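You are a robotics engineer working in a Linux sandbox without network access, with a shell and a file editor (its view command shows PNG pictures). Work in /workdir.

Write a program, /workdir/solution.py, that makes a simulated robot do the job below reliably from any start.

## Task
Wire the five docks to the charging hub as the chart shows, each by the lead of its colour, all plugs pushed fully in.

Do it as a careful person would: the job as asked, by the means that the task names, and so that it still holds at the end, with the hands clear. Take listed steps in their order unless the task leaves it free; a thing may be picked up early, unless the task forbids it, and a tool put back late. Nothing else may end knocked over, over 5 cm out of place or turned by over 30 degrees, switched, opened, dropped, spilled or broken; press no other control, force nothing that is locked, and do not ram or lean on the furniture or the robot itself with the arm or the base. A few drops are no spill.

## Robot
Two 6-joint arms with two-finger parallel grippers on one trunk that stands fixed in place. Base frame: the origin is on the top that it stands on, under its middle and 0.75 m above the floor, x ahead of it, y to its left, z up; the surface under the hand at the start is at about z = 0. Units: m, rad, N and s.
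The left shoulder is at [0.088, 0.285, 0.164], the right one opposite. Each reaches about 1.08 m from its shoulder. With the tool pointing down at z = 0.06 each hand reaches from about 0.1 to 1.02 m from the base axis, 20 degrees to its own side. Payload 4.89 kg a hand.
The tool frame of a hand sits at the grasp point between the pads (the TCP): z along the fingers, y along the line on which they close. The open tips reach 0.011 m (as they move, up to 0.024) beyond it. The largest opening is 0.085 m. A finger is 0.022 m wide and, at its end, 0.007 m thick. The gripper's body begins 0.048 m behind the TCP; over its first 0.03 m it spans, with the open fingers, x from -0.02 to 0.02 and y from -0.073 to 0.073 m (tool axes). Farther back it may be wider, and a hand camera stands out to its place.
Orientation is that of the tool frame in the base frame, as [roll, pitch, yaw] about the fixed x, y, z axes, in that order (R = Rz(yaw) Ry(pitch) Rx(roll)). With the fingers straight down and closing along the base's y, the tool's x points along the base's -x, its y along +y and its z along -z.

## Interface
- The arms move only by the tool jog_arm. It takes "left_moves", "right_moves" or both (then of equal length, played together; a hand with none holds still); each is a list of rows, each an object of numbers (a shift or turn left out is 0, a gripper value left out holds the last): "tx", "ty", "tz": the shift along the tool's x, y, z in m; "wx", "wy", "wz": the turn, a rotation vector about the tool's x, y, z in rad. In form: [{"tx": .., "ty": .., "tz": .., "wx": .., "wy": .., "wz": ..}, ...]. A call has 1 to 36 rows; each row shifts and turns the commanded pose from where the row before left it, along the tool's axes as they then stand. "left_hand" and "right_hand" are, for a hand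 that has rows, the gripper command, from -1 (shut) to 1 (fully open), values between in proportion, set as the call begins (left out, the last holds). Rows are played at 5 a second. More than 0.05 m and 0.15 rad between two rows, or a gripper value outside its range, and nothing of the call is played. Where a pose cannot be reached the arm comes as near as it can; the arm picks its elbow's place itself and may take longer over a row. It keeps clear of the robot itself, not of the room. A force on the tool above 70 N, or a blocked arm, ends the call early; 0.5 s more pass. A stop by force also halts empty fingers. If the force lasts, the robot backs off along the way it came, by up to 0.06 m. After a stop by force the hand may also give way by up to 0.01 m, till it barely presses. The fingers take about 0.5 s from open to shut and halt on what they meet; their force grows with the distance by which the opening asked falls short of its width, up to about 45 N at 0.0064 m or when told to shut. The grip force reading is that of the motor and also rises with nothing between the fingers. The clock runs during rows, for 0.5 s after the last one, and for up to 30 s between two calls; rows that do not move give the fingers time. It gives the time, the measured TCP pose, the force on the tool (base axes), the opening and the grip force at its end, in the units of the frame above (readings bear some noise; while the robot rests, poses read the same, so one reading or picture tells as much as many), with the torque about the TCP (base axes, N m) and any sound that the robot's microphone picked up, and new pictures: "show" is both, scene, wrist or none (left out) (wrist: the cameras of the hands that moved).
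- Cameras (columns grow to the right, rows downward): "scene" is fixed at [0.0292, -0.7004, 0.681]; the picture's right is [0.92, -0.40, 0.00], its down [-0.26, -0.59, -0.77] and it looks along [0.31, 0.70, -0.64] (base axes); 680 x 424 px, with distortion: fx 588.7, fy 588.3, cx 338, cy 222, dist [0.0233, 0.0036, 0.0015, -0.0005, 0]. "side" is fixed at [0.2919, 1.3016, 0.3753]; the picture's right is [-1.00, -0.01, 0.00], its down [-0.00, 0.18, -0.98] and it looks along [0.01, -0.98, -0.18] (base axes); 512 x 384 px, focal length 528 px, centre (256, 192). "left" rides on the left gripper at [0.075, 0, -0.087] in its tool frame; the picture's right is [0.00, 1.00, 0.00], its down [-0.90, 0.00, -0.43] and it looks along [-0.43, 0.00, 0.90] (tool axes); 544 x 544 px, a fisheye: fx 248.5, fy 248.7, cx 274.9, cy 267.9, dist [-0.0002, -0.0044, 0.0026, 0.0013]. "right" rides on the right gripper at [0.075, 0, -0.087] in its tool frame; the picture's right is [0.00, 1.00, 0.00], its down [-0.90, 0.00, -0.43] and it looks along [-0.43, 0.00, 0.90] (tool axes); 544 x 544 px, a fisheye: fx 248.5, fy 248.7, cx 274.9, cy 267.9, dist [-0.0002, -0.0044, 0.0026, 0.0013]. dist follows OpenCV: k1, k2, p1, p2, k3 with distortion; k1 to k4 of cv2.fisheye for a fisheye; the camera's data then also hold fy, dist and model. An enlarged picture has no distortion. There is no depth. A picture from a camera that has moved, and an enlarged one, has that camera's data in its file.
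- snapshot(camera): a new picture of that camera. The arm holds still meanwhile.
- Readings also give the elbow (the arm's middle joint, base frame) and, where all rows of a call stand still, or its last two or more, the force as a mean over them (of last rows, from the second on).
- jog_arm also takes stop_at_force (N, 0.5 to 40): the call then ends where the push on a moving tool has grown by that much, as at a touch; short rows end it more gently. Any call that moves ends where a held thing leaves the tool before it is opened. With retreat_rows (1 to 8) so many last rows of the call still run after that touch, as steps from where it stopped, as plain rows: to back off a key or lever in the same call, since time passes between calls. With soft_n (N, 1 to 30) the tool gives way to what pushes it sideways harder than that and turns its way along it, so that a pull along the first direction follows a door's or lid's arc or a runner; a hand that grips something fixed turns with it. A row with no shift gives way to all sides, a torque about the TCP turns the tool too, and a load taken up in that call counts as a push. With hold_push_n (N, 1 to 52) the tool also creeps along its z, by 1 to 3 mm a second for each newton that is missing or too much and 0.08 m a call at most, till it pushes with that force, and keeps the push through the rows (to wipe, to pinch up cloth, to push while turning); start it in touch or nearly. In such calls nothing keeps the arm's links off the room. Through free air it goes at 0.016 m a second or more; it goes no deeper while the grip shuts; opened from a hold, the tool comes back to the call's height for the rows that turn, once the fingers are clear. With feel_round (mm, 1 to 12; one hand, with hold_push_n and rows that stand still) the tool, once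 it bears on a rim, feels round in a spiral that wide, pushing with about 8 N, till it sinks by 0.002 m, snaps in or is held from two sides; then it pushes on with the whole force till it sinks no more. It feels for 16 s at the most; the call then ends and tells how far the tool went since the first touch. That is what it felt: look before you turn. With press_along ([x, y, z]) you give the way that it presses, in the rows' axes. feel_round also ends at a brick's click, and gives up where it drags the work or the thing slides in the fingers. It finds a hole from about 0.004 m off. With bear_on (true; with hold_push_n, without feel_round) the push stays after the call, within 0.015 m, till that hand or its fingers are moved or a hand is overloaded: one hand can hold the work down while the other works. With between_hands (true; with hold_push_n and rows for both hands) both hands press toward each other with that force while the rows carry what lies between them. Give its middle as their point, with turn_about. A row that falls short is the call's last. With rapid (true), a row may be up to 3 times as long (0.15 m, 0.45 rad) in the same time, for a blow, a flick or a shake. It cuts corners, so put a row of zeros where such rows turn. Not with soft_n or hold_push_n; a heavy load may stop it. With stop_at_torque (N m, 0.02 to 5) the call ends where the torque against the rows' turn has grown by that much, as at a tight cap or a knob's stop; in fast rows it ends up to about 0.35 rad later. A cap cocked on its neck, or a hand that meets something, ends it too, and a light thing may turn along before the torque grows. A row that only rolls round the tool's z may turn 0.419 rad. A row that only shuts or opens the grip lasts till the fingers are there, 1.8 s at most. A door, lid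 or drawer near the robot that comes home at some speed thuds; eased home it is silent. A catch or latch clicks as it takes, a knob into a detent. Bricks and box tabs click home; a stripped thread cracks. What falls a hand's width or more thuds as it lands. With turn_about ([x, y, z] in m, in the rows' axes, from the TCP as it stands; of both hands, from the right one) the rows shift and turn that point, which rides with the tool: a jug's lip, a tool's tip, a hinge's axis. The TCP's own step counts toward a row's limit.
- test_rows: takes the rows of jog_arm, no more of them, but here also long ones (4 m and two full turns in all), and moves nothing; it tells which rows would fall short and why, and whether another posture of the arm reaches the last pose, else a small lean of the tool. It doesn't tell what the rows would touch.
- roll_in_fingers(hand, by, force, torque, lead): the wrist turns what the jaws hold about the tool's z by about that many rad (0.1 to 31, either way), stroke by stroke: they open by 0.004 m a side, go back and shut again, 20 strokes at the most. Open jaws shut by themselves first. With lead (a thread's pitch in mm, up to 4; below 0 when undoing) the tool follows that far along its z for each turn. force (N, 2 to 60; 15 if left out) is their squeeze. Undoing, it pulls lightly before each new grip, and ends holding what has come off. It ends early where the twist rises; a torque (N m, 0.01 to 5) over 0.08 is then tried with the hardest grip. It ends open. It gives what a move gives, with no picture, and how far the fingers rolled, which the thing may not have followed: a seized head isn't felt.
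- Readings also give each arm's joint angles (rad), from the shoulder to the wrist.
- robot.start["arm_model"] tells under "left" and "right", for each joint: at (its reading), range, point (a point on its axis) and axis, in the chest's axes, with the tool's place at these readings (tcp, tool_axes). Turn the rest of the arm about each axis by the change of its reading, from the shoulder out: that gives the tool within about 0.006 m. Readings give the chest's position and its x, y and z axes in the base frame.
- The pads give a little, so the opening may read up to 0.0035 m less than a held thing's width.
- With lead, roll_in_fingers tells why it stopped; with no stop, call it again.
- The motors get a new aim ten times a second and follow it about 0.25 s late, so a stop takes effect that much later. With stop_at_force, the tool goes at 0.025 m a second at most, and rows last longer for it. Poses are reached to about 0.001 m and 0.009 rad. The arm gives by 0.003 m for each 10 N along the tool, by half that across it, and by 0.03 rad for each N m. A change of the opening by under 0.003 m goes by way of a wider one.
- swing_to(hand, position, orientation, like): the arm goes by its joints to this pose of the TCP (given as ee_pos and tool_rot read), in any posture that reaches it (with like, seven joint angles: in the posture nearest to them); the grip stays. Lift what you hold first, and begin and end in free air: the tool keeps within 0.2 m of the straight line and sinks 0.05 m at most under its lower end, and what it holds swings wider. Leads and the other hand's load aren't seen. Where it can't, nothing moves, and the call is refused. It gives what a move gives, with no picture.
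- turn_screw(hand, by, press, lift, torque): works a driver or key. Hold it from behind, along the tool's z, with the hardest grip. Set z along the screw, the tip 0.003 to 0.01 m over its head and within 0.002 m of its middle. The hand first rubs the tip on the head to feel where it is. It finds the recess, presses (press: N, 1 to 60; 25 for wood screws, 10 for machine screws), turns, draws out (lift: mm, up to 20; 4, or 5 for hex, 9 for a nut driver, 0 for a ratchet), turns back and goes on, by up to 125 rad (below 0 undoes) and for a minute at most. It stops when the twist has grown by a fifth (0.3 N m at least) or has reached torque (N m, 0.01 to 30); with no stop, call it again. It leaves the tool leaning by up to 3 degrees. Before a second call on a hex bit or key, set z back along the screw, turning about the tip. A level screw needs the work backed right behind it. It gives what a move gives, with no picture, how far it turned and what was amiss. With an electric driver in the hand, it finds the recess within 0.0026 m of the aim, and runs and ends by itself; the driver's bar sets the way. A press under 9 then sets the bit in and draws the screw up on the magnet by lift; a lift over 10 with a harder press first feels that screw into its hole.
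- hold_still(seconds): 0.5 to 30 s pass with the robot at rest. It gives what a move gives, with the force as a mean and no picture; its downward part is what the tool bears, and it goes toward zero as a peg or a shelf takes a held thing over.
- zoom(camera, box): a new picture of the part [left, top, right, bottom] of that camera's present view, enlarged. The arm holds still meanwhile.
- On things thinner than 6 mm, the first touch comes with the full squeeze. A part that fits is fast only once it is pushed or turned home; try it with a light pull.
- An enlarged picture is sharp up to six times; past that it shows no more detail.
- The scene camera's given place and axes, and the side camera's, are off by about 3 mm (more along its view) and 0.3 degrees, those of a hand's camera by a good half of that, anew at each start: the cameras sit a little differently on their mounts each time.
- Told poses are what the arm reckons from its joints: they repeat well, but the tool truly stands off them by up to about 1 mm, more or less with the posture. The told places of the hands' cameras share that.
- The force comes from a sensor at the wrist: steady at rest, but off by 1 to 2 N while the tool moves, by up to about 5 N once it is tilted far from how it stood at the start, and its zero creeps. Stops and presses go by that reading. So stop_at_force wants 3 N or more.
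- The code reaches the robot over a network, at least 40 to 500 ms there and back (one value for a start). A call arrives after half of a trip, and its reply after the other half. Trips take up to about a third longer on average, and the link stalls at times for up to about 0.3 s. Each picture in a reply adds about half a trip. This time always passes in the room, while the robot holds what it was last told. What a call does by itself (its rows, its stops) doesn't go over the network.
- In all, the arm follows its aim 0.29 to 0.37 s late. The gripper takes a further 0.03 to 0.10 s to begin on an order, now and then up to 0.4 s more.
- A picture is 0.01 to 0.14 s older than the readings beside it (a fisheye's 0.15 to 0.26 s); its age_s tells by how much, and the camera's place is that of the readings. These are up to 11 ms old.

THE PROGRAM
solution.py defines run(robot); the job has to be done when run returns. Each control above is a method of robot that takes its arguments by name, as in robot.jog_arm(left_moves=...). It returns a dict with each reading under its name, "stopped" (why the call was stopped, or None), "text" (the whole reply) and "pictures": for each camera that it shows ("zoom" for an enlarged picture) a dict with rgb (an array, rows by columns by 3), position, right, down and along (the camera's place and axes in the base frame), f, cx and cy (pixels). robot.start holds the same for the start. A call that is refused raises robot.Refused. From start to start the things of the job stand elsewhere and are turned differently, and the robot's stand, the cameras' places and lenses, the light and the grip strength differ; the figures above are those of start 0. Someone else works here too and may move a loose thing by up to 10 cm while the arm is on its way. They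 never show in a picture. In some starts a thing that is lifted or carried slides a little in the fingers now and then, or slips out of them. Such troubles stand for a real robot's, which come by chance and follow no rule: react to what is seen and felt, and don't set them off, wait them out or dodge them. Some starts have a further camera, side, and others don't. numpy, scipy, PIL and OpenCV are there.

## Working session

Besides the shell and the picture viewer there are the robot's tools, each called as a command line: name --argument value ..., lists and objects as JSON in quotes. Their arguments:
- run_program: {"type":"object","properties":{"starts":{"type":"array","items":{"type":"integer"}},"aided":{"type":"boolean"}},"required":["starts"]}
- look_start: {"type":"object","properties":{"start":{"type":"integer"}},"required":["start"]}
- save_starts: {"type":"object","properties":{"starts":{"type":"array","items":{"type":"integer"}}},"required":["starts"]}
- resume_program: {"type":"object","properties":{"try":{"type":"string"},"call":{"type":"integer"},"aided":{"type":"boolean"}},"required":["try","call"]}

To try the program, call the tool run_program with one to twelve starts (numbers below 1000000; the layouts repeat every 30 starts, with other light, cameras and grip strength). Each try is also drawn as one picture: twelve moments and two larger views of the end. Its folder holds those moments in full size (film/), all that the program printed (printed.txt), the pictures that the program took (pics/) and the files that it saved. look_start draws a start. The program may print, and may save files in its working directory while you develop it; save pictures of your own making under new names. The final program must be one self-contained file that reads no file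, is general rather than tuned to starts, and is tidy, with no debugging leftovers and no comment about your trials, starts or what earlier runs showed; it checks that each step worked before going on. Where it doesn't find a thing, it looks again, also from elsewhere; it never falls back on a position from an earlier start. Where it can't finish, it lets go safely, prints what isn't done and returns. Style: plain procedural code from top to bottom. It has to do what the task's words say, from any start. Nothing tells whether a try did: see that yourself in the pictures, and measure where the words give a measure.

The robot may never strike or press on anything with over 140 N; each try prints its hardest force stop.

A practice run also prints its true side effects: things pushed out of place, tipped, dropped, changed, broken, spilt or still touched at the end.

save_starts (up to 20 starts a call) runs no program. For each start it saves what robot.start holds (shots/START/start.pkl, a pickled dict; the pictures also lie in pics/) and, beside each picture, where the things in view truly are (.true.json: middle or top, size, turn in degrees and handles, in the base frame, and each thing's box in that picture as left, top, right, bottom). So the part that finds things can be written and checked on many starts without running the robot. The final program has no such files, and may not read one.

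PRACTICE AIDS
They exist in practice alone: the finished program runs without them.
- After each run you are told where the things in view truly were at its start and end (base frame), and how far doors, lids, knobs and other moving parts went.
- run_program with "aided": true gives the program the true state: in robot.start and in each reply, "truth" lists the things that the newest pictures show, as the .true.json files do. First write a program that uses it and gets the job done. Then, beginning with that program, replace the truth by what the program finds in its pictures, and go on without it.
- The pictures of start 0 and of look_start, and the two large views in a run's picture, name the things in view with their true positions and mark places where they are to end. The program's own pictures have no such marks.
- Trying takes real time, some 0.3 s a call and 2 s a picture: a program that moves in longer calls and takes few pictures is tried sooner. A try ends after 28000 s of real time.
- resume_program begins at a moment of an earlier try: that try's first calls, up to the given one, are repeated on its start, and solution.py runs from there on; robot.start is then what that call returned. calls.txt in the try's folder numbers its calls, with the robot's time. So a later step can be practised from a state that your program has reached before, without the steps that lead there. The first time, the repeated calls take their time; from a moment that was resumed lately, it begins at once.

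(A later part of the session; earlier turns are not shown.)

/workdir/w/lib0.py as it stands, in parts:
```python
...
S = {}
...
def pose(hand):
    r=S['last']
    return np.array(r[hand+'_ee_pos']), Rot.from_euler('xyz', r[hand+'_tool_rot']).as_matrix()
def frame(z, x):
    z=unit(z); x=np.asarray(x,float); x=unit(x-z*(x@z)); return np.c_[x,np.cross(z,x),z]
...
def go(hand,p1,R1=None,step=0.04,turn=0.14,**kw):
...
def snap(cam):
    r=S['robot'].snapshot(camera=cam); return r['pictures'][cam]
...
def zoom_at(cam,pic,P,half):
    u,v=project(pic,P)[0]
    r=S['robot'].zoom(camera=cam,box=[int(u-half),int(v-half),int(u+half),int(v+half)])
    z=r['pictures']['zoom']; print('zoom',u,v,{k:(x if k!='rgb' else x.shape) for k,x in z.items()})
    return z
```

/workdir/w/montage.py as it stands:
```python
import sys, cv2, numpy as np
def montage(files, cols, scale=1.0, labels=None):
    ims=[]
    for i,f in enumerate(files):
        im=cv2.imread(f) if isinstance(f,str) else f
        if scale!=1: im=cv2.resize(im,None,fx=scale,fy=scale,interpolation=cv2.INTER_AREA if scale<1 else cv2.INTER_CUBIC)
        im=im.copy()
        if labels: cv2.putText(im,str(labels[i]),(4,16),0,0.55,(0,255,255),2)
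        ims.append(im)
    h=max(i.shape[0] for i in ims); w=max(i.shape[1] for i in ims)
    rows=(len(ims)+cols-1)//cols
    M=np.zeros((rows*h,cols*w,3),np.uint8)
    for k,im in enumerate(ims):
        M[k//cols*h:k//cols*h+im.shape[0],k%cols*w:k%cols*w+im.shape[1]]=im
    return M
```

View /workdir/w/m1.png

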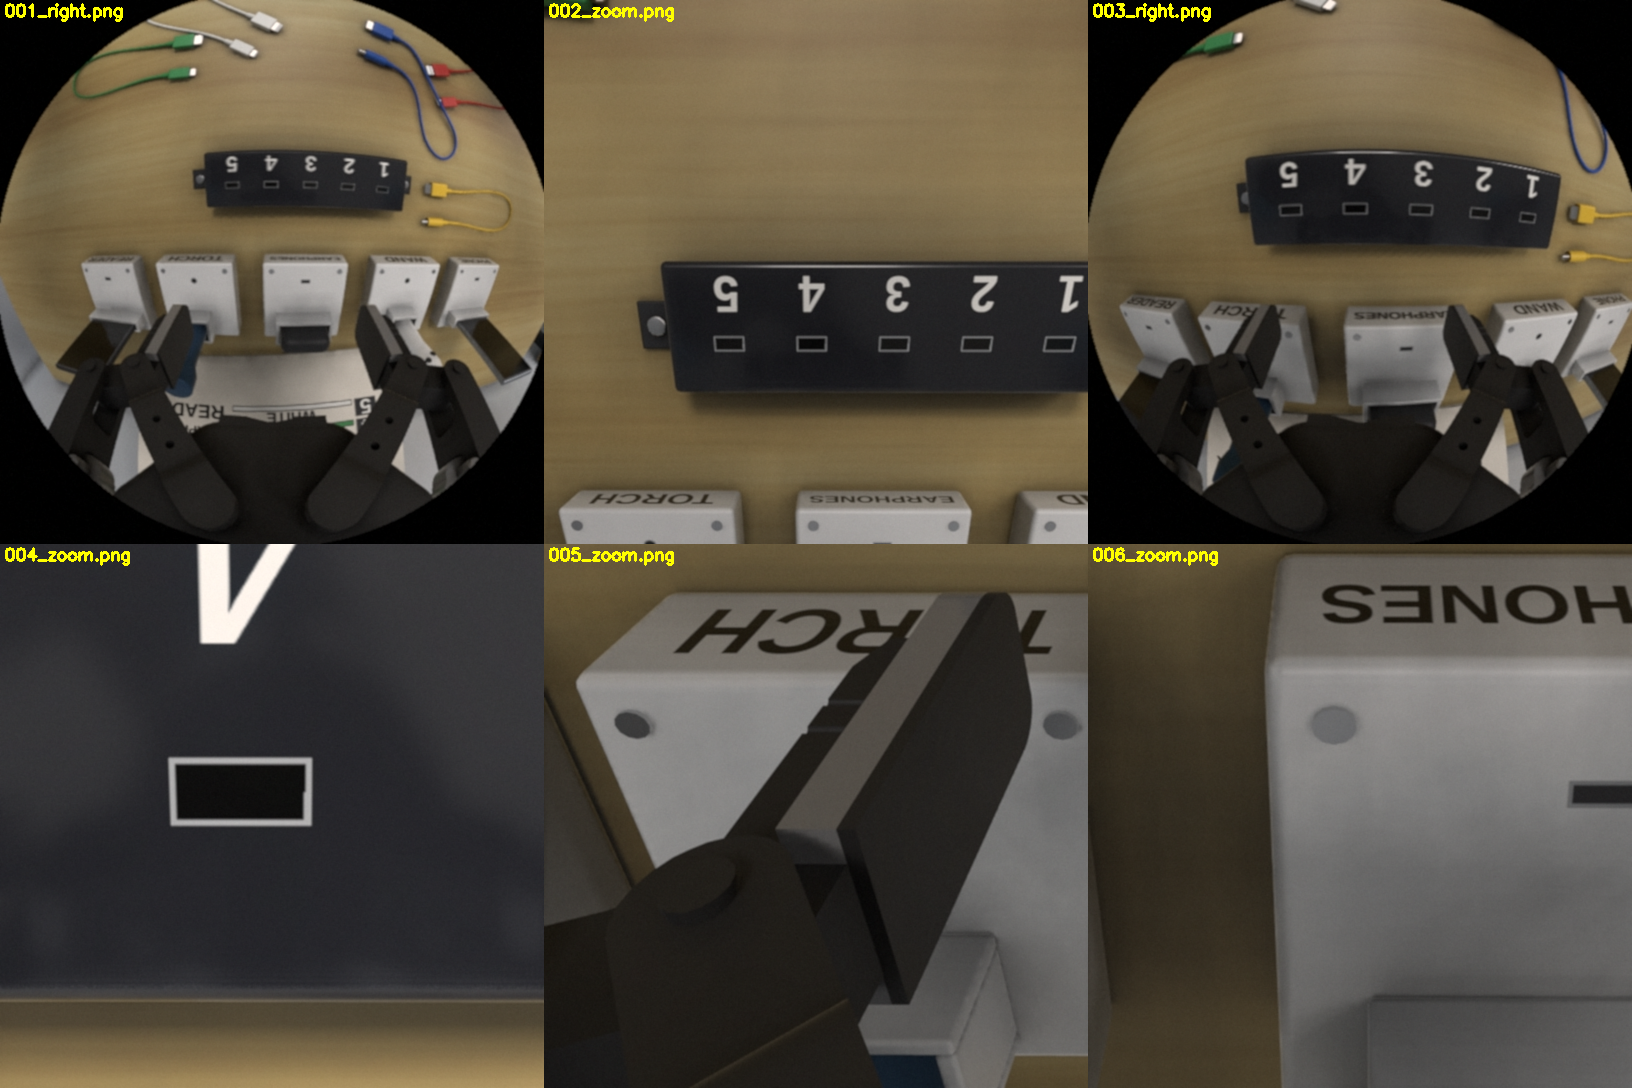

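View /workdir/w/m2.png

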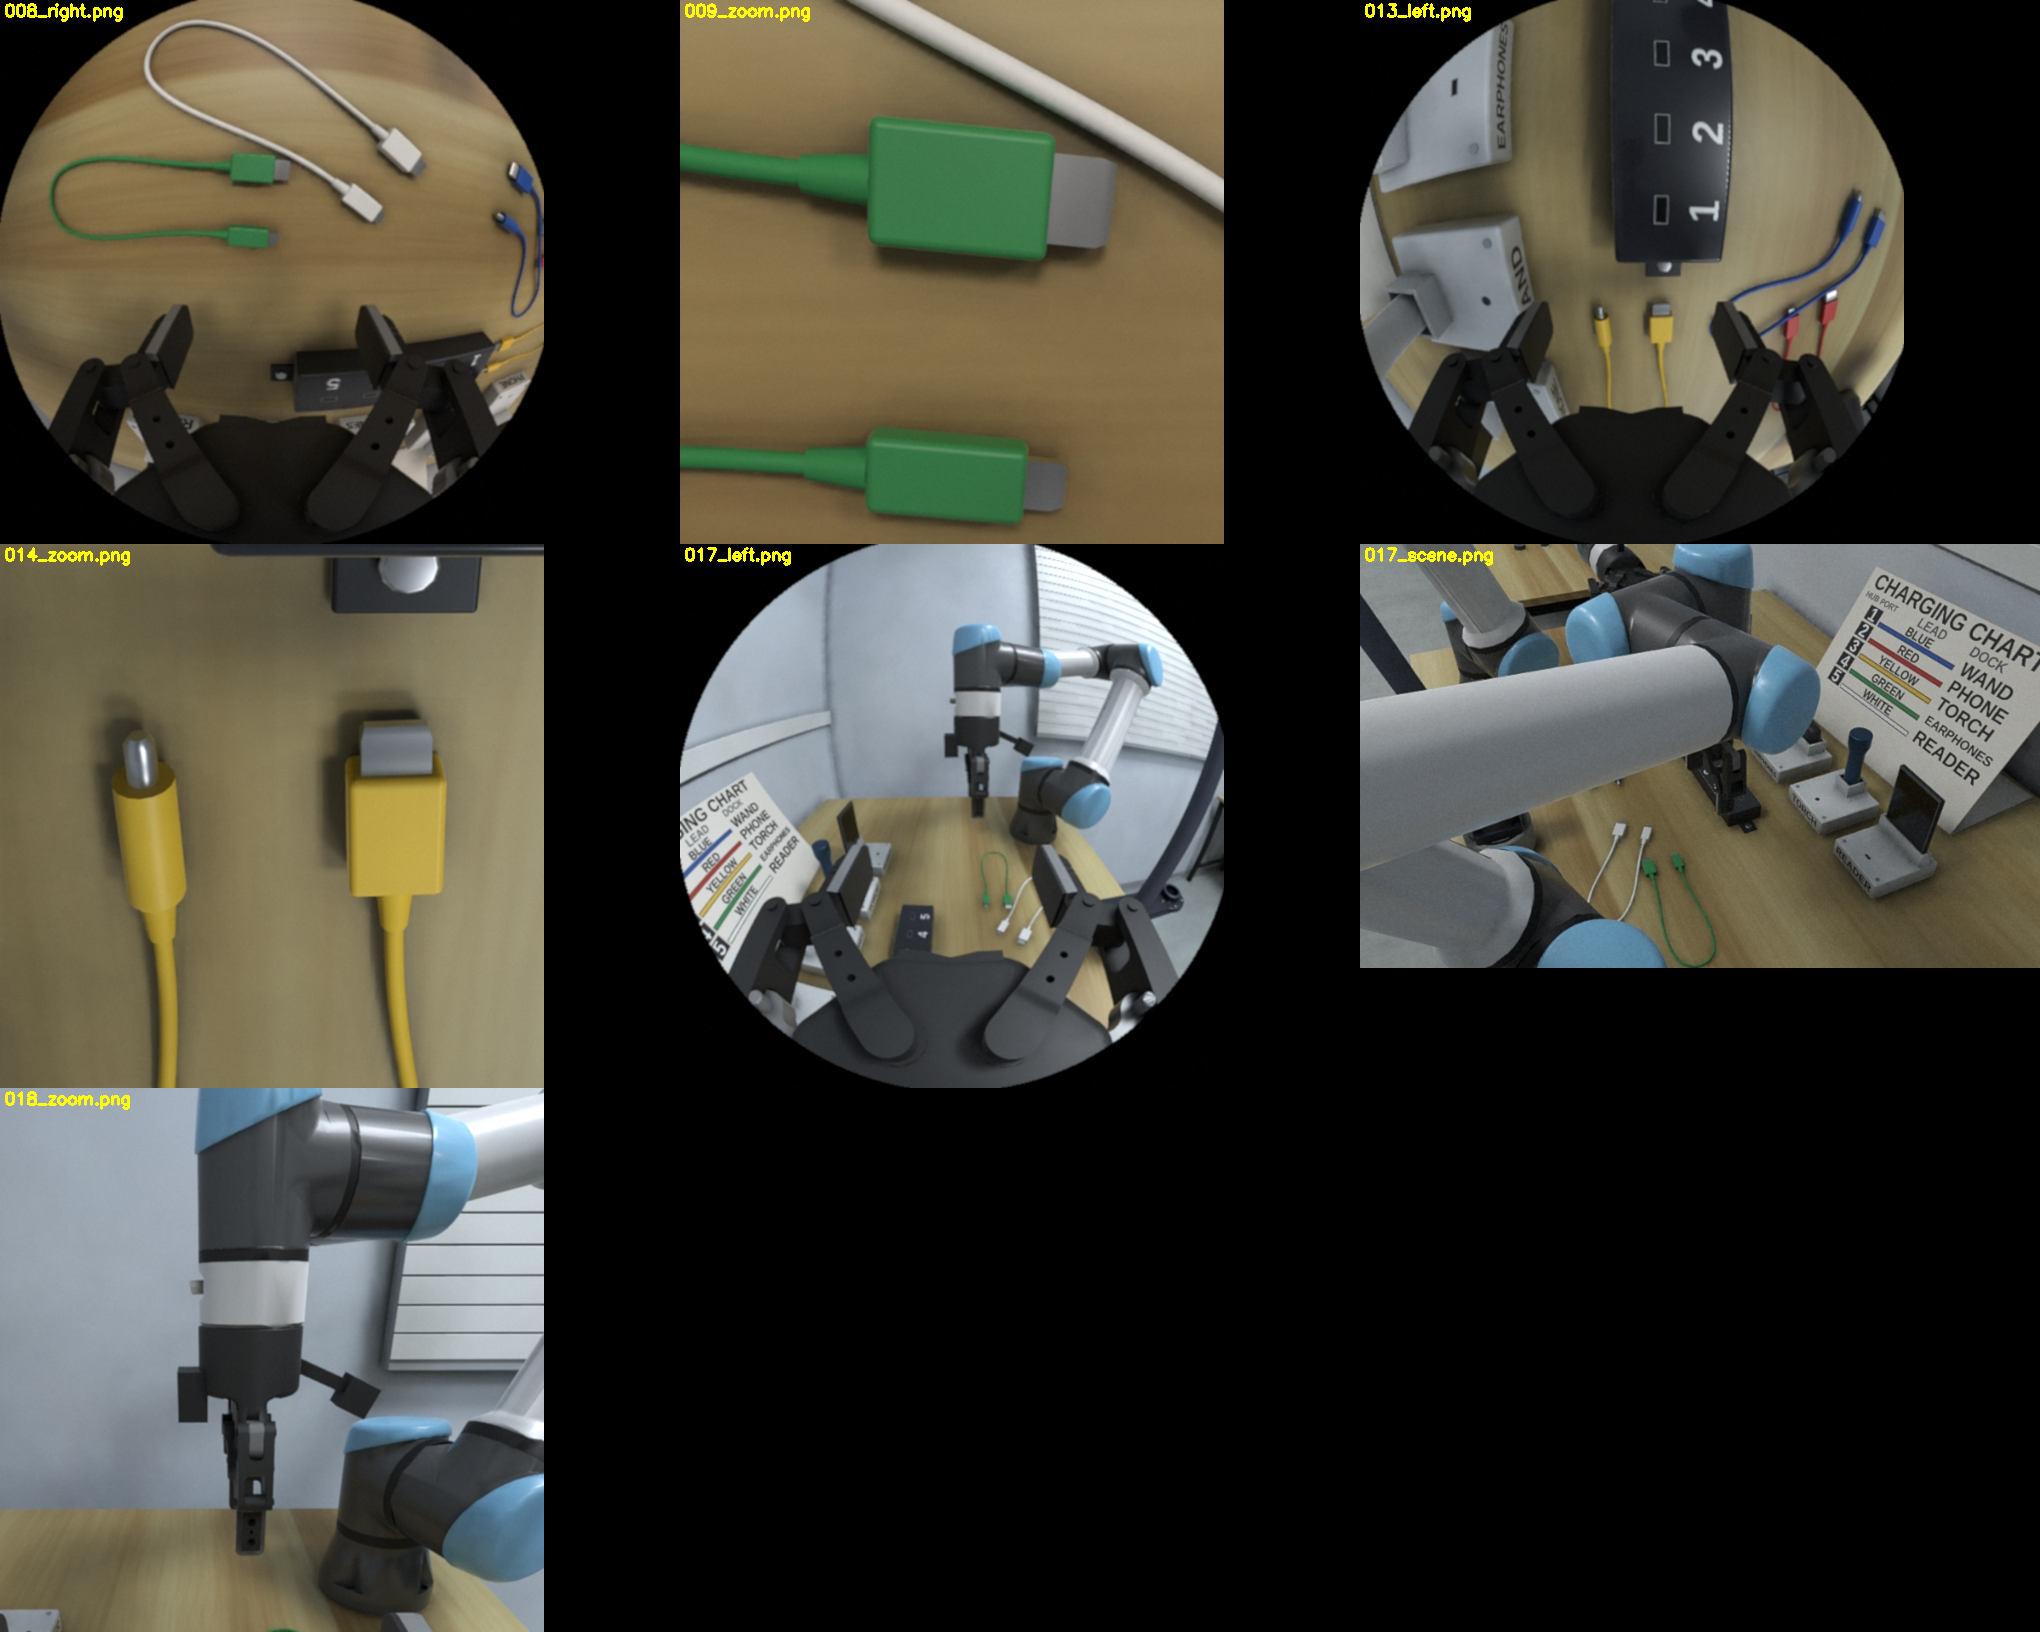

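```bash
cd /workdir/w; cat > dv.py <<'E'
import json, cv2, numpy as np, glob
from lib0 import project
np.set_printoptions(precision=4, suppress=True, linewidth=160)
def load(f):
    f=f.replace('.png','')
    p=json.load(open(f+'.json'))
    for k in ('position','right','down','along','dist'):
        if k in p: p[k]=np.array(p[k],float)
    p['rgb']=cv2.imread(f+'.png')[:,:,::-1].copy()
    return p
def ray(p,uv):
    uv=np.atleast_2d(np.array(uv,float))
    x=(uv[:,0]-p['cx'])/p['f']; y=(uv[:,1]-p['cy'])/p.get('fy',p['f'])
    if p.get('model')=='fisheye':
        d=np.hypot(x,y)+1e-12; th=d.copy(); k=p['dist']
        for _ in range(8): th=d/(1+k[0]*th**2+k[1]*th**4+k[2]*th**6+k[3]*th**8)
        c=np.c_[x/d*np.sin(th),y/d*np.sin(th),np.cos(th)]
    else: c=np.c_[x,y,np.ones_like(x)]
    v=c@np.array([p['right'],p['down'],p['along']]); return v/np.linalg.norm(v,axis=1)[:,None]
def onplane(p,uv,z,ax=2):
    v=ray(p,uv); return p['position']+v*((z-p['position'][ax])/v[:,ax])[:,None]
def tri(obs):
    A=np.zeros((3,3)); b=np.zeros(3)
    for p,uv in obs:
        v=ray(p,uv)[0]; M=np.eye(3)-np.outer(v,v); A+=M; b+=M@p['position']
    return np.linalg.solve(A,b)
E
python3 -c "
from dv import *
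d='../runs/004_start0/pics/'
z=load(d+'018_zoom')
for n,uv in dict(tip=(250,466),boxlo=(178,334),boxhi=(178,280),boxin=(207,334),cam1=(366,330),cam2=(380,303),cam3=(350,284),bodyL=(200,305),bodyR=(300,305),bodyend=(250,310),stub=(190,198),flange=(250,170),w2=(320,155),top=(250,20)).items():
    P=onplane(z,uv,-0.2,1)[0]; print(n,'toolx',round(0.26-P[0],4),'toolz',round(0.2-P[2],4))
z=load(d+'009_zoom')
print(onplane(z,[(190,120),(188,243),(373,133),(366,260)],0.009))
print(onplane(z,[(373,153),(366,245),(432,162),(427,248),(120,175),(0,157)],0.0065))
print(onplane(z,[(188,430),(185,513),(348,441),(343,524)],0.008))
print(onplane(z,[(348,458),(345,510),(386,465),(384,510),(125,463)],0.0053))
a=load(d+'002_zoom'); b=load(d+'004_zoom'); c=load(d+'013_left'); e=load(d+'001_right'); f=load(d+'003_right')
P=tri([(a,(267.5,344)),(b,(240,247))]); print(P)
print(tri([(e,(382,188.5)),(f,(439.5,217)),(c,(301.5,209))]))
print(onplane(b,[(168,214),(312,214),(171,282),(311,282),(175,220),(305,220),(177,276),(304,276)],0.03))
print(onplane(a,[(185,344),(267.5,344),(350,344),(432.5,344),(515.5,344),(119,263),(133,390)],0.03))
print(onplane(e,[(108,279),(194,281),(305.5,281.5),(407,281),(477,279.5)],0.03))
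print(tri([(e,(305.5,281.5)),(f,(318,349))]),tri([(e,(407,281)),(f,(450.5,337)),(c,(126,301))]))
print(onplane(e,[(264,264),(347,264),(268,335),(342,335),(272,270),(338,270)],0.03))
"
```

```text
tip toolx 0.0035 toolz 0.0361
boxlo toolx -0.0562 toolz -0.0784
boxhi toolx -0.0553 toolz -0.1183
boxin toolx -0.0339 toolz -0.0783
cam1 toolx 0.088 toolz -0.0809
cam2 toolx 0.0959 toolz -0.1012
cam3 toolx 0.0717 toolz -0.115
bodyL toolx -0.0392 toolz -0.1002
bodyR toolx 0.0359 toolz -0.0999
bodyend toolx -0.0015 toolz -0.0963
stub toolx -0.0459 toolz -0.1728
flange toolx -0.005 toolz -0.1899
w2 toolx 0.0417 toolz -0.1986
top toolx -0.008 toolz -0.2712
[[ 0.1839 -0.1522  0.009 ]
 [ 0.1999 -0.1537  0.009 ]
 [ 0.1855 -0.127   0.009 ]
 [ 0.2023 -0.1279  0.009 ]]
[[ 0.1881 -0.1269  0.0065]
 [ 0.2004 -0.1279  0.0065]
 [ 0.1892 -0.1185  0.0065]
 [ 0.2009 -0.1189  0.0065]
 [ 0.191  -0.1632  0.0065]
 [ 0.1886 -0.18    0.0065]]
[[ 0.2281 -0.1561  0.008 ]
 [ 0.2422 -0.1577  0.008 ]
 [ 0.2299 -0.1307  0.008 ]
 [ 0.2441 -0.1316  0.008 ]]
[[ 0.2336 -0.1308  0.0053]
 [ 0.2427 -0.1313  0.0053]
 [ 0.2348 -0.1245  0.0053]
 [ 0.2427 -0.1248  0.0053]
 [ 0.2344 -0.1673  0.0053]]
[ 0.3759 -0.0386  0.0297]
[0.3747 0.0797 0.0326]
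[[ 0.3725 -0.0464  0.03  ]
 [ 0.3724 -0.0315  0.03  ]
 [ 0.3795 -0.0463  0.03  ]
 [ 0.3795 -0.0315  0.03  ]
 [ 0.3731 -0.0457  0.03  ]
 [ 0.3731 -0.0322  0.03  ]
 [ 0.3789 -0.0456  0.03  ]
 [ 0.3789 -0.0323  0.03  ]]
[[ 0.376  -0.0785  0.03  ]
 [ 0.376  -0.0382  0.03  ]
 [ 0.376   0.0022  0.03  ]
 [ 0.3759  0.0425  0.03  ]
 [ 0.3759  0.0832  0.03  ]
 [ 0.3406 -0.1059  0.03  ]
 [ 0.3982 -0.1066  0.03  ]]
[[ 0.4859 -0.2661  0.03  ]
 [ 0.4865 -0.1325  0.03  ]
 [ 0.4866  0.0026  0.03  ]
 [ 0.4878  0.139   0.03  ]
 [ 0.4887  0.2778  0.03  ]]
[0.4843 0.0009 0.0347] [0.4849 0.1339 0.0338]
[[ 0.4639 -0.0461  0.03  ]
 [ 0.4637  0.0507  0.03  ]
 [ 0.5696 -0.043   0.03  ]
 [ 0.5726  0.06    0.03  ]
 [ 0.4715 -0.037   0.03  ]
 [ 0.4715  0.0406  0.03  ]]
```

```bash
cd /workdir; cat w/lib0.py > solution.py; cat >> solution.py <<'E'
def T(r,name):
    for t in r['truth']:
        if t['name']==name: return t
def tr(r,*names):
    for n in names: print('   ',T(r,n))
def run(robot):
    S['robot']=robot; S['last']=robot.start
    D=frame([0,0,-1],[-1,0,0])
    t=T(robot.start,'yellow wide plug')
    c=np.array(t['centre']); a=np.radians(t['yaw']); d=np.array([-np.sin(a),np.cos(a),0]); up=np.array([0,0,1.])
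    al=np.radians(55)
    R=frame(d*np.sin(al)-up*np.cos(al),up)
    front=c+d*0.0135
    C=front-d*0.017; C[2]=0.0015
    tcp=C+R@np.array([0.011,0,-0.023])
    r=go('right',[0.36,-0.15,0.2],frame([0,1,-0.3],[0,0,1]))
    r=go('left',tcp+[0,0,0.15],R,left_hand=-0.15,show='wrist'); print(r['left_joint angles'])
    r=go('left',tcp+[0,0,0.02],R,show='both'); print(r['left_joint angles'])
    r=go('left',tcp,R,stop_at_force=5,show='wrist')
    r=robot.jog_arm(left_moves=[{}]*4,left_hand=-1,show='both'); S['last']=r; print(r['text'])
    pic=r['pictures']['left']; zoom_at('left',pic,front,60)
    pic=snap('right'); zoom_at('right',pic,front,45)
    r=go('left',tcp+[0,0,0.1],R,show='both'); tr(r,'yellow wide plug','yellow small plug')
    r=go('left',[0.3,0.15,0.2],R,show='both'); tr(r,'yellow wide plug','yellow small plug')
    be=np.pi/2-al
    R2=frame([np.sin(be),0,-np.cos(be)],[-1,0,0])
    r=go('left',[0.28,0.12,0.42],R2,show='both'); tr(r,'yellow wide plug','yellow small plug'); print(r['left_joint angles'])
    snap('side'); snap('right')
    for i in range(3):
        robot.hold_still(seconds=0.5); r=robot.snapshot(camera='right'); tr(r,'yellow small plug')
    r=go('left',[0.2,0.05,0.33],R2,show='both'); tr(r,'yellow wide plug','yellow small plug')
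    r=go('left',[0.35,0.0,0.1],R2,show='both'); tr(r,'yellow wide plug','yellow small plug'); print(r['left_joint angles'])
    pic=r['pictures']['left']; p,Rm=pose('left'); zoom_at('left',pic,p+Rm@[0,0,0.03],60)
    r=go('right',[0.37,-0.15,0.1],frame([0,1,-0.5],[0,0,1]))
    pic=snap('right'); zoom_at('right',pic,p+Rm@[0,0,0.02],45)
    snap('side')
E
```

```text
(no output)
```

run_program --starts '[0]' --aided true

```text
start 0: the program ran to its end; ended at 36 s after 26 calls; force stops 0; side effects: yellow charge lead a is still touched; picture: runs/005_start0/film.png
truly, at the start (base frame, m): red charging lead middle [0.196, 0.275, 0.002]; red wide plug middle [0.205, 0.17, 0.005], turned -163.0 degrees; red small plug middle [0.247, 0.185, 0.004], turned -163.0 degrees; blue charging lead middle [0.259, 0.153, 0.004]; blue wide plug middle [0.171, 0.091, 0.005], turned 164.0 degrees; blue small plug middle [0.213, 0.078, 0.006], turned 164.0 degrees; green charging lead middle [0.204, -0.246, 0.002]; green wide plug middle [0.191, -0.142, 0.005], turned -5.0 degrees; green small plug middle [0.235, -0.147, 0.004], turned -5.0 degrees; yellow charging lead middle [0.386, 0.278, 0.002]; yellow wide plug middle [0.368, 0.175, 0.005], turned -178.0 degrees; yellow small plug middle [0.412, 0.176, 0.006], turned -178.0 degrees; white charging lead middle [0.137, -0.147, 0.002]; white wide plug middle [0.174, -0.049, 0.005], turned -33.0 degrees; white small plug middle [0.21, -0.074, 0.004], turned -33.0 degrees; docked torch middle [0.548, -0.135, 0.088], turned -90.0 degrees
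truly, at the end (base frame, m): red charging lead middle [0.196, 0.275, 0.002]; red wide plug middle [0.205, 0.17, 0.005], turned -163.0 degrees; red small plug middle [0.247, 0.185, 0.004], turned -163.0 degrees; blue charging lead middle [0.259, 0.153, 0.004]; blue wide plug middle [0.171, 0.091, 0.005], turned 164.0 degrees; blue small plug middle [0.213, 0.078, 0.006], turned 164.0 degrees; green charging lead middle [0.204, -0.246, 0.002]; green wide plug middle [0.191, -0.142, 0.005], turned -5.0 degrees; green small plug middle [0.235, -0.147, 0.004], turned -5.0 degrees; yellow charging lead middle [0.377, 0.057, 0.059]; yellow wide plug middle [0.369, 0.001, 0.083], turned 90.0 degrees; yellow small plug middle [0.261, 0.07, 0.01], turned 107.0 degrees; white charging lead middle [0.137, -0.147, 0.002]; white wide plug middle [0.174, -0.049, 0.005], turned -33.0 degrees; white small plug middle [0.21, -0.074, 0.004], turned -33.0 degrees; docked torch middle [0.548, -0.135, 0.088], turned -90.0 degrees
eg [ 0.0751  0.2787 -0.0391] F [-1.0, 1.8, -1.6] w 0.0173 45.4
    {'name': 'yellow wide plug', 'centre': [0.3, 0.12, 0.403], 'size': [0.017, 0.009, 0.045], 'yaw': 90.0, 'tilt': 2, 'foot_top_z': [0.381, 0.426]}
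    {'name': 'yellow small plug', 'centre': [0.299, 0.129, 0.116], 'size': [0.011, 0.011, 0.046], 'yaw': -38.0, 'tilt': 10, 'foot_top_z': [0.093, 0.14]}
[0.857, -0.489, 0.0, 1.96, 1.895, 2.018, 0.757]
    {'name': 'yellow small plug', 'centre': [0.299, 0.137, 0.111], 'size': [0.011, 0.011, 0.046], 'yaw': -36.0, 'tilt': 8, 'foot_top_z': [0.088, 0.135]}
    {'name': 'yellow small plug', 'centre': [0.361, 0.145, 0.115], 'size': [0.011, 0.011, 0.046], 'yaw': -36.0, 'tilt': 4, 'foot_top_z': [0.091, 0.138]}
    {'name': 'yellow small plug', 'centre': [0.304, 0.115, 0.11], 'size': [0.011, 0.011, 0.046], 'yaw': -39.0, 'tilt': 8, 'foot_top_z': [0.087, 0.134]}
left t 30.1 at [0.2    0.0502 0.3289] err mm [ 0.   0.2 -1.1] deg [-0.0746 -0.1224  0.0388] F [0.0, 1.5, -1.1] w 0.0173 44.6
    {'name': 'yellow wide plug', 'centre': [0.219, 0.05, 0.312], 'size': [0.017, 0.009, 0.045], 'yaw': 90.0, 'tilt': 1, 'foot_top_z': [0.289, 0.335]}
    {'name': 'yellow small plug', 'centre': [0.239, 0.063, 0.023], 'size': [0.011, 0.011, 0.046], 'yaw': -37.0, 'tilt': 7, 'foot_top_z': [-0.001, 0.046]}
left t 32.8 at [0.3501 0.0008 0.1006] err mm [0.1 0.8 0.6] deg [-0.1684 -0.1224 -0.027 ] F [-0.7, 1.9, -0.5] w 0.0173 45.0
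    {'name': 'yellow wide plug', 'centre': [0.369, 0.001, 0.084], 'size': [0.017, 0.009, 0.045], 'yaw': 90.0, 'tilt': 2, 'foot_top_z': [0.061, 0.106]}
    {'name': 'yellow small plug', 'centre': [0.261, 0.07, 0.01], 'size': [0.011, 0.011, 0.046], 'yaw': 108.0, 'tilt': 69, 'foot_top_z': [-0.005, 0.025]}
[0.92, 0.243, 0.0, 2.271, 2.916, 2.044, 0.822]
zoom 274.83268644414545 299.87959157306136 {'position': array([0.2381, 0.0006, 0.1282]), 'right': array([-0.0015,  1.    , -0.0003]), 'down': array([0.4908, 0.0011, 0.8712]), 'along': array([ 0.8712,  0.0012, -0.4908]), 'f': 1053.5, 'cx': 276.2, 'cy': 128.2, 'age_s': 0.231, 'rgb': (544, 544, 3)}
right t 35.0 at [ 0.369  -0.1503  0.0997] err mm [-1.  -0.3 -0.3] deg [-0.1228  0.1438  0.0689] F [0.3, 2.5, -0.2] w 0.0851 0.0
zoom 266.13709717131303 180.2612616516078 {'position': array([ 0.3695, -0.1937,  0.2056]), 'right': array([ 1.    , -0.001 , -0.0007]), 'down': array([-0.0012, -0.7899, -0.6132]), 'along': array([ 0.    ,  0.6132, -0.7899]), 'f': 1269.9, 'cx': 324.1, 'cy': 765.3, 'age_s': 0.228, 'rgb': (544, 544, 3)}
```

```bash
cd /workdir; head -c 4000 runs/005_start0/printed.txt | cut -c1-250; cat > w/mp.py <<'E'
import sys,glob
from montage import *
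run=sys.argv[1]; sel=sys.argv[2].split(',') if len(sys.argv)>2 and sys.argv[2]!='-' else None
cols=int(sys.argv[3]) if len(sys.argv)>3 else 4; sc=float(sys.argv[4]) if len(sys.argv)>4 else 0.7
d=glob.glob(f'/workdir/runs/{run}*')[0]
fs=sorted(glob.glob(d+'/pics/*.png'))
if sel is None: print([f.split('/')[-1][:-4] for f in fs]); sys.exit()
o=[]
for s in sel:
    if '-' in s and s[0].isdigit():
        a,b=s.split('-'); o+=[f for f in fs if int(a)<=int(f.split('/')[-1].split('_')[0])<=int(b)]
    else: o+=[f for f in fs if f.split('/')[-1].startswith(s)]
cv2.imwrite('/workdir/w/m.png',montage(o,cols,sc,[f.split('/')[-1][:-4] for f in o]))
E
cd w; python3 mp.py 005
```

```text
right t 3.6 at [ 0.3606 -0.1497  0.2004] err mm [0.6 0.3 0.4] deg [ 0.3816  0.0093 -0.0704] F [0.5, 3.4, -0.1] w 0.0851 0.2
left t 7.2 at [0.3676 0.191  0.1734] err mm [ 0.1595 -0.0214 -0.3029] deg [-0.2412  0.2069  0.0849] F [1.5, 1.5, 1.6] w 0.0358 0.0
[-0.358, -0.367, 0.0, 2.496, 1.698, 0.679, 1.042]
left t 9.1 at [0.3677 0.1913 0.0442] err mm [0.2595 0.2786 0.4971] deg [ 0.2269 -0.0448 -0.0463] F [1.2, 1.2, 1.3] w 0.0358 0.0
[-0.356, 0.077, 0.0, 2.679, 2.337, 0.684, 1.047]
left t 11.1 at [0.3677 0.1914 0.0236] err mm [ 0.2595  0.3786 -0.1029] deg [ 0.2841 -0.0429 -0.0463] F [0.7, 1.4, 1.7] w 0.0358 0.2
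clock: 13.1
left_ee_pos: [0.3677, 0.1915, 0.0235]
left_tool_rot: [-3.14, -0.955, -1.536]
left_force: [0.7, 1.2, 1.6]
left_mean force: [0.67, 1.28, 1.68]
left_torque: [0.07, 0.08, -0.14]
left_grip_width: 0.0173
left_finger_force: 45.0
left_joint angles: [-0.356, 0.18, 0.0, 2.695, 2.457, 0.684, 1.049]
left_elbow: [0.1341, 0.4402, 0.5821]
right_ee_pos: [0.3606, -0.1497, 0.2004]
right_tool_rot: [-3.14, -1.285, 1.571]
right_force: [-0.1, 2.6, -0.7]
right_mean force: [0.09, 2.78, -0.81]
right_torque: [0.02, -0.05, -0.06]
right_grip_width: 0.0851
right_finger_force: 0.1
right_joint angles: [-0.332, -0.264, 0.0, 2.466, 1.363, 0.436, 0.682]
right_elbow: [-0.043, -0.3771, 0.574]
left joints allow a turn about the tool's z of: [4.014, -1.92]
chest position: [0.0, 0.0, 0.1639]
chest axes: [[1.0, 0.0, 0.0], [0.0, 1.0, 0.0], [0.0, 0.0, 1.0]]
zoom 275.2144838557727 289.85184354096907 {'position': array([0.3663, 0.2194, 0.1348]), 'right': array([-0.9994, -0.0362, -0.002 ]), 'down': array([-0.0306,  0.8732, -0.4865]), 'along': array([ 0.0193, -0.4861, -0.8737]), 'f': 1064.3, 'cx': 271.3, 'c
zoom 279.0479425922798 251.49568696875644 {'position': array([ 0.3615, -0.2117,  0.2965]), 'right': array([1.    , 0.0028, 0.0004]), 'down': array([ 0.0021, -0.6662, -0.7458]), 'along': array([-0.0018,  0.7458, -0.6662]), 'f': 1453.6, 'cx': 246.5, 'c
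left t 16.2 at [0.3665 0.1911 0.1239] err mm [-0.9405  0.0786  0.1971] deg [-0.1147 -0.1217 -0.1241] F [1.1, 1.1, 1.3] w 0.0173 45.3
    {'name': 'yellow wide plug', 'centre': [0.367, 0.174, 0.105], 'size': [0.017, 0.009, 0.045], 'yaw': -177.0, 'tilt': 90, 'foot_top_z': [0.1, 0.11]}
    {'name': 'yellow small plug', 'centre': [0.416, 0.176, 0.005], 'size': [0.011, 0.011, 0.046], 'yaw': -178.0, 'tilt': 90, 'foot_top_z': [-0.002, 0.013]}
left t 18.0 at [0.3006 0.1501 0.1998] err mm [ 0.6  0.1 -0.2] deg [-0.1147 -0.1217 -0.1241] F [1.7, 1.3, 1.6] w 0.0173 44.7
    {'name': 'yellow wide plug', 'centre': [0.301, 0.133, 0.181], 'size': [0.017, 0.009, 0.045], 'yaw': -177.0, 'tilt': 90, 'foot_top_z': [0.176, 0.186]}
    {'name': 'yellow small plug', 'centre': [0.417, 0.17, 0.006], 'size': [0.011, 0.011, 0.046], 'yaw': -126.0, 'tilt': 90, 'foot_top_z': [-0.001, 0.012]}
left t 22.4 at [0.2811 0.1197 0.4205] err mm [ 1.1 -0.3  0.5] deg [ 0.0751  0.2787 -0.0391] F [-1.0, 1.8, -1.6] w 0.0173 45.4
    {'name': 'yellow wide plug', 'centre': [0.3, 0.12, 0.403], 'size': [0.017, 0.009, 0.045], 'yaw': 90.0, 'tilt': 2, 'foot_top_z': [0.381, 0.426]}
    {'name': 'yellow small plug', 'centre': [0.299, 0.129, 0.116], 'size': [0.011, 0.011, 0.046], 'yaw': -38.0, 'tilt': 10, 'foot_top_z': [0.093, 0.14]}
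[0.857, -0.489, 0.0, 1.96, 1.895, 2.018, 0.757]
    {'name': 'yellow small plug', 'centre': [0.299, 0.137, 0.111], 'size': [0.011, 0.011, 0.046], 'yaw': -36.0, 'tilt': 8, 'foot_top_z': [0.088, 0.135]}
    {'name': 'yellow small plug', 'centre': [0.361, 0.145, 0.115], 'size': [0.011, 0.011, 0.046], 'yaw': -36.0, 'tilt': 4, 'foot_top_z': [0.091, 0.138]}
    {'name': 'yellow small plug', 'centre': [0.304, 0.115, 0.11], 'size': [0.011, 0.011, 0.046], 'yaw': -39.0, 'tilt': 8, 'foot_top_z': [0.087, 0.134]}
left t 30.1 at [0.2    0.0502 0.3289] err mm [ 0.   0.2 -1.1] deg [-0.0746 -0.1224  0.0388] F [0.0, 1.5, -1.1] w 0.0173 44.6
    {'name': 'yell
['000_left', '000_right', '000_scene', '000_side', '002_left', '004_left', '004_scene', '005_left', '006_left', '006_scene', '007_zoom', '008_right', '009_zoom', '010_left', '010_scene', '011_left', '011_scene', '012_left', '012_scene', '013_side', '014_right', '016_right', '018_right', '021_right', '022_left', '022_scene', '023_left', '023_scene', '024_zoom', '026_right', '027_zoom', '028_side']
```

```bash
cd /workdir/w; python3 mp.py 005 004_left,006_left,007,009,010_scene,011_scene,013,014,023,024,027,028 4 0.72
```

```text
(no output)
```

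View /workdir/w/m.png

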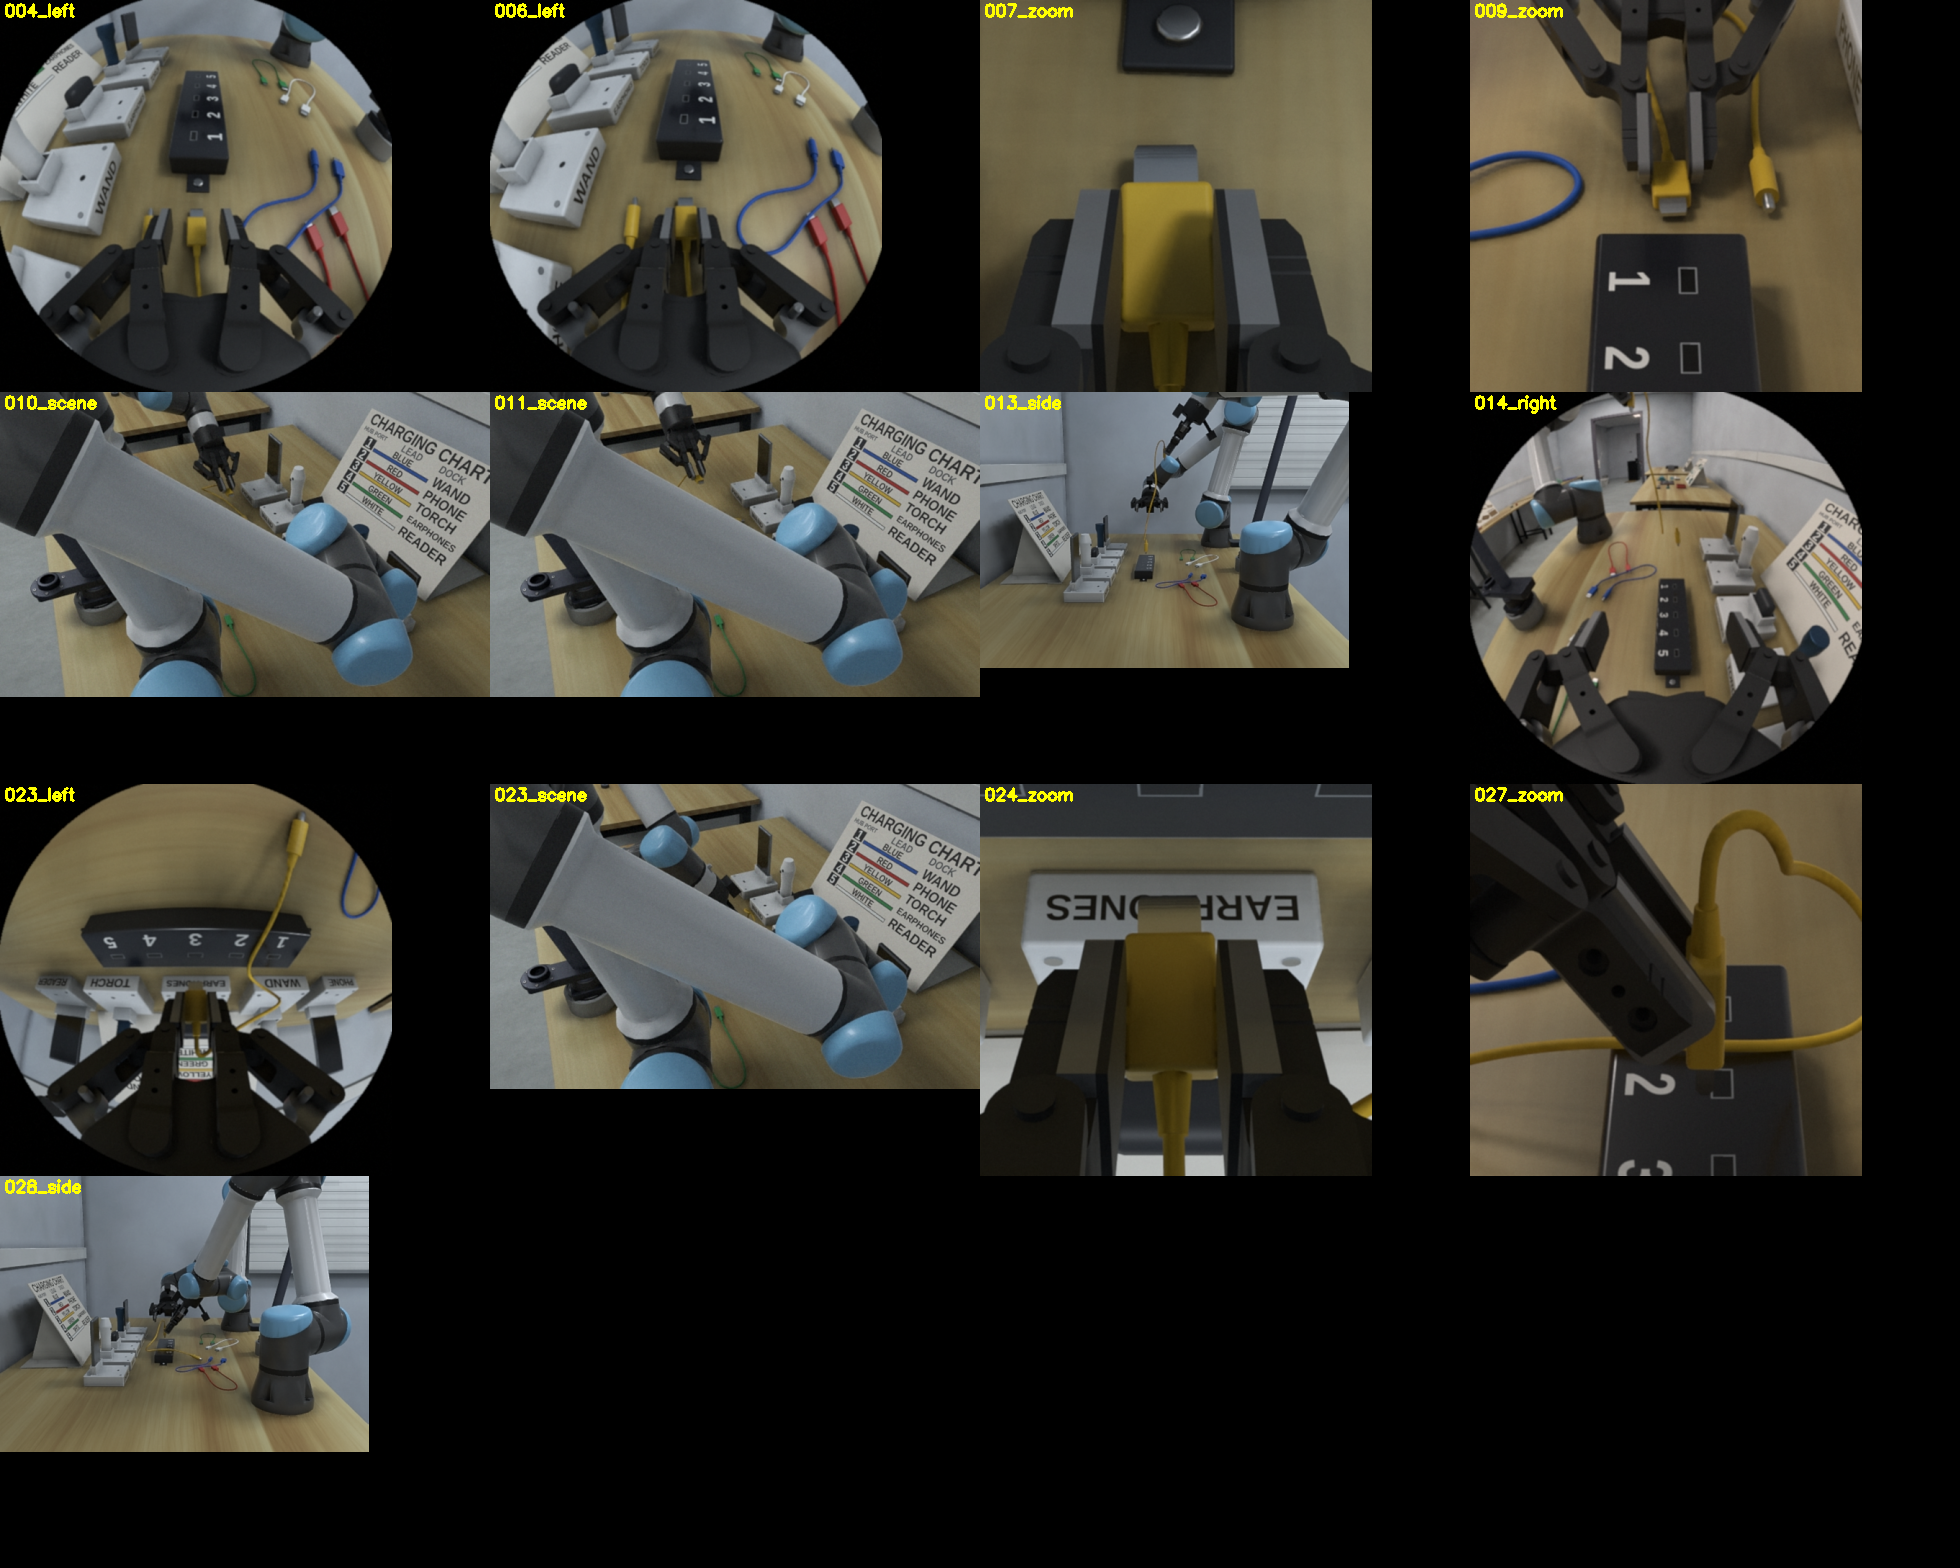

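```bash
cd /workdir; tail -8 runs/005_start0/calls.txt; cat w/lib0.py > solution.py; cat >> solution.py <<'E'
def T(r,name):
    for t in r['truth']:
        if t['name']==name: return t
def tr(r,*names):
    for n in names: print('   ',T(r,n))
def extra(r):
    print('    ',[l for l in r['text'].split('\n') if not l.startswith(('left_','right_','chest','clock','left j','right j'))], r['stopped'])
def run(robot):
    S['robot']=robot; S['last']=robot.start
    be=np.radians(35)
    R2=frame([np.sin(be),0,-np.cos(be)],[-1,0,0])
    base=np.array([0.3755-0.019,0.001,0.0])
    for off in [(0.003,0),(0.002,0),(0.001,0),(-0.003,0),(-0.002,0),(-0.001,0),(0,0.003),(0,0.002),(0,-0.003),(0,-0.002)]:
        print('OFFSET',off)
        p=base+[off[0],off[1],0.073]
        r=go('left',p,R2)
        r=go('left',p-[0,0,0.008],R2,step=0.001,stop_at_force=4); extra(r)
    r=go('left',base+[0,0,0.073],R2,show='wrist'); tr(r,'yellow wide plug')
    pic=r['pictures']['left']; zoom_at('left',pic,[0.3755,0.001,0.035],45)
    pic=snap('right'); zoom_at('right',pic,[0.3755,0.001,0.04],45)
    for z in np.arange(0.070,0.053,-0.001):
        r=go('left',base+[0,0,z],R2); extra(r)
        if r['left_force'][2]>35: break
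    r=robot.snapshot(camera='left'); tr(r,'yellow wide plug')
    pic=r['pictures']['left']; zoom_at('left',pic,[0.3755,0.001,0.035],45)
    pic=snap('right'); zoom_at('right',pic,[0.3755,0.001,0.04],45)
    for z in np.arange(0.058,0.072,0.001):
        r=go('left',base+[0,0,z],R2); extra(r)
E
```

```text
19 28.2 s snapshot
20 30.1 s jog_arm
21 32.8 s jog_arm
22 33.3 s zoom
23 35.0 s jog_arm
24 35.4 s snapshot
25 35.8 s zoom
26 36.2 s snapshot
```

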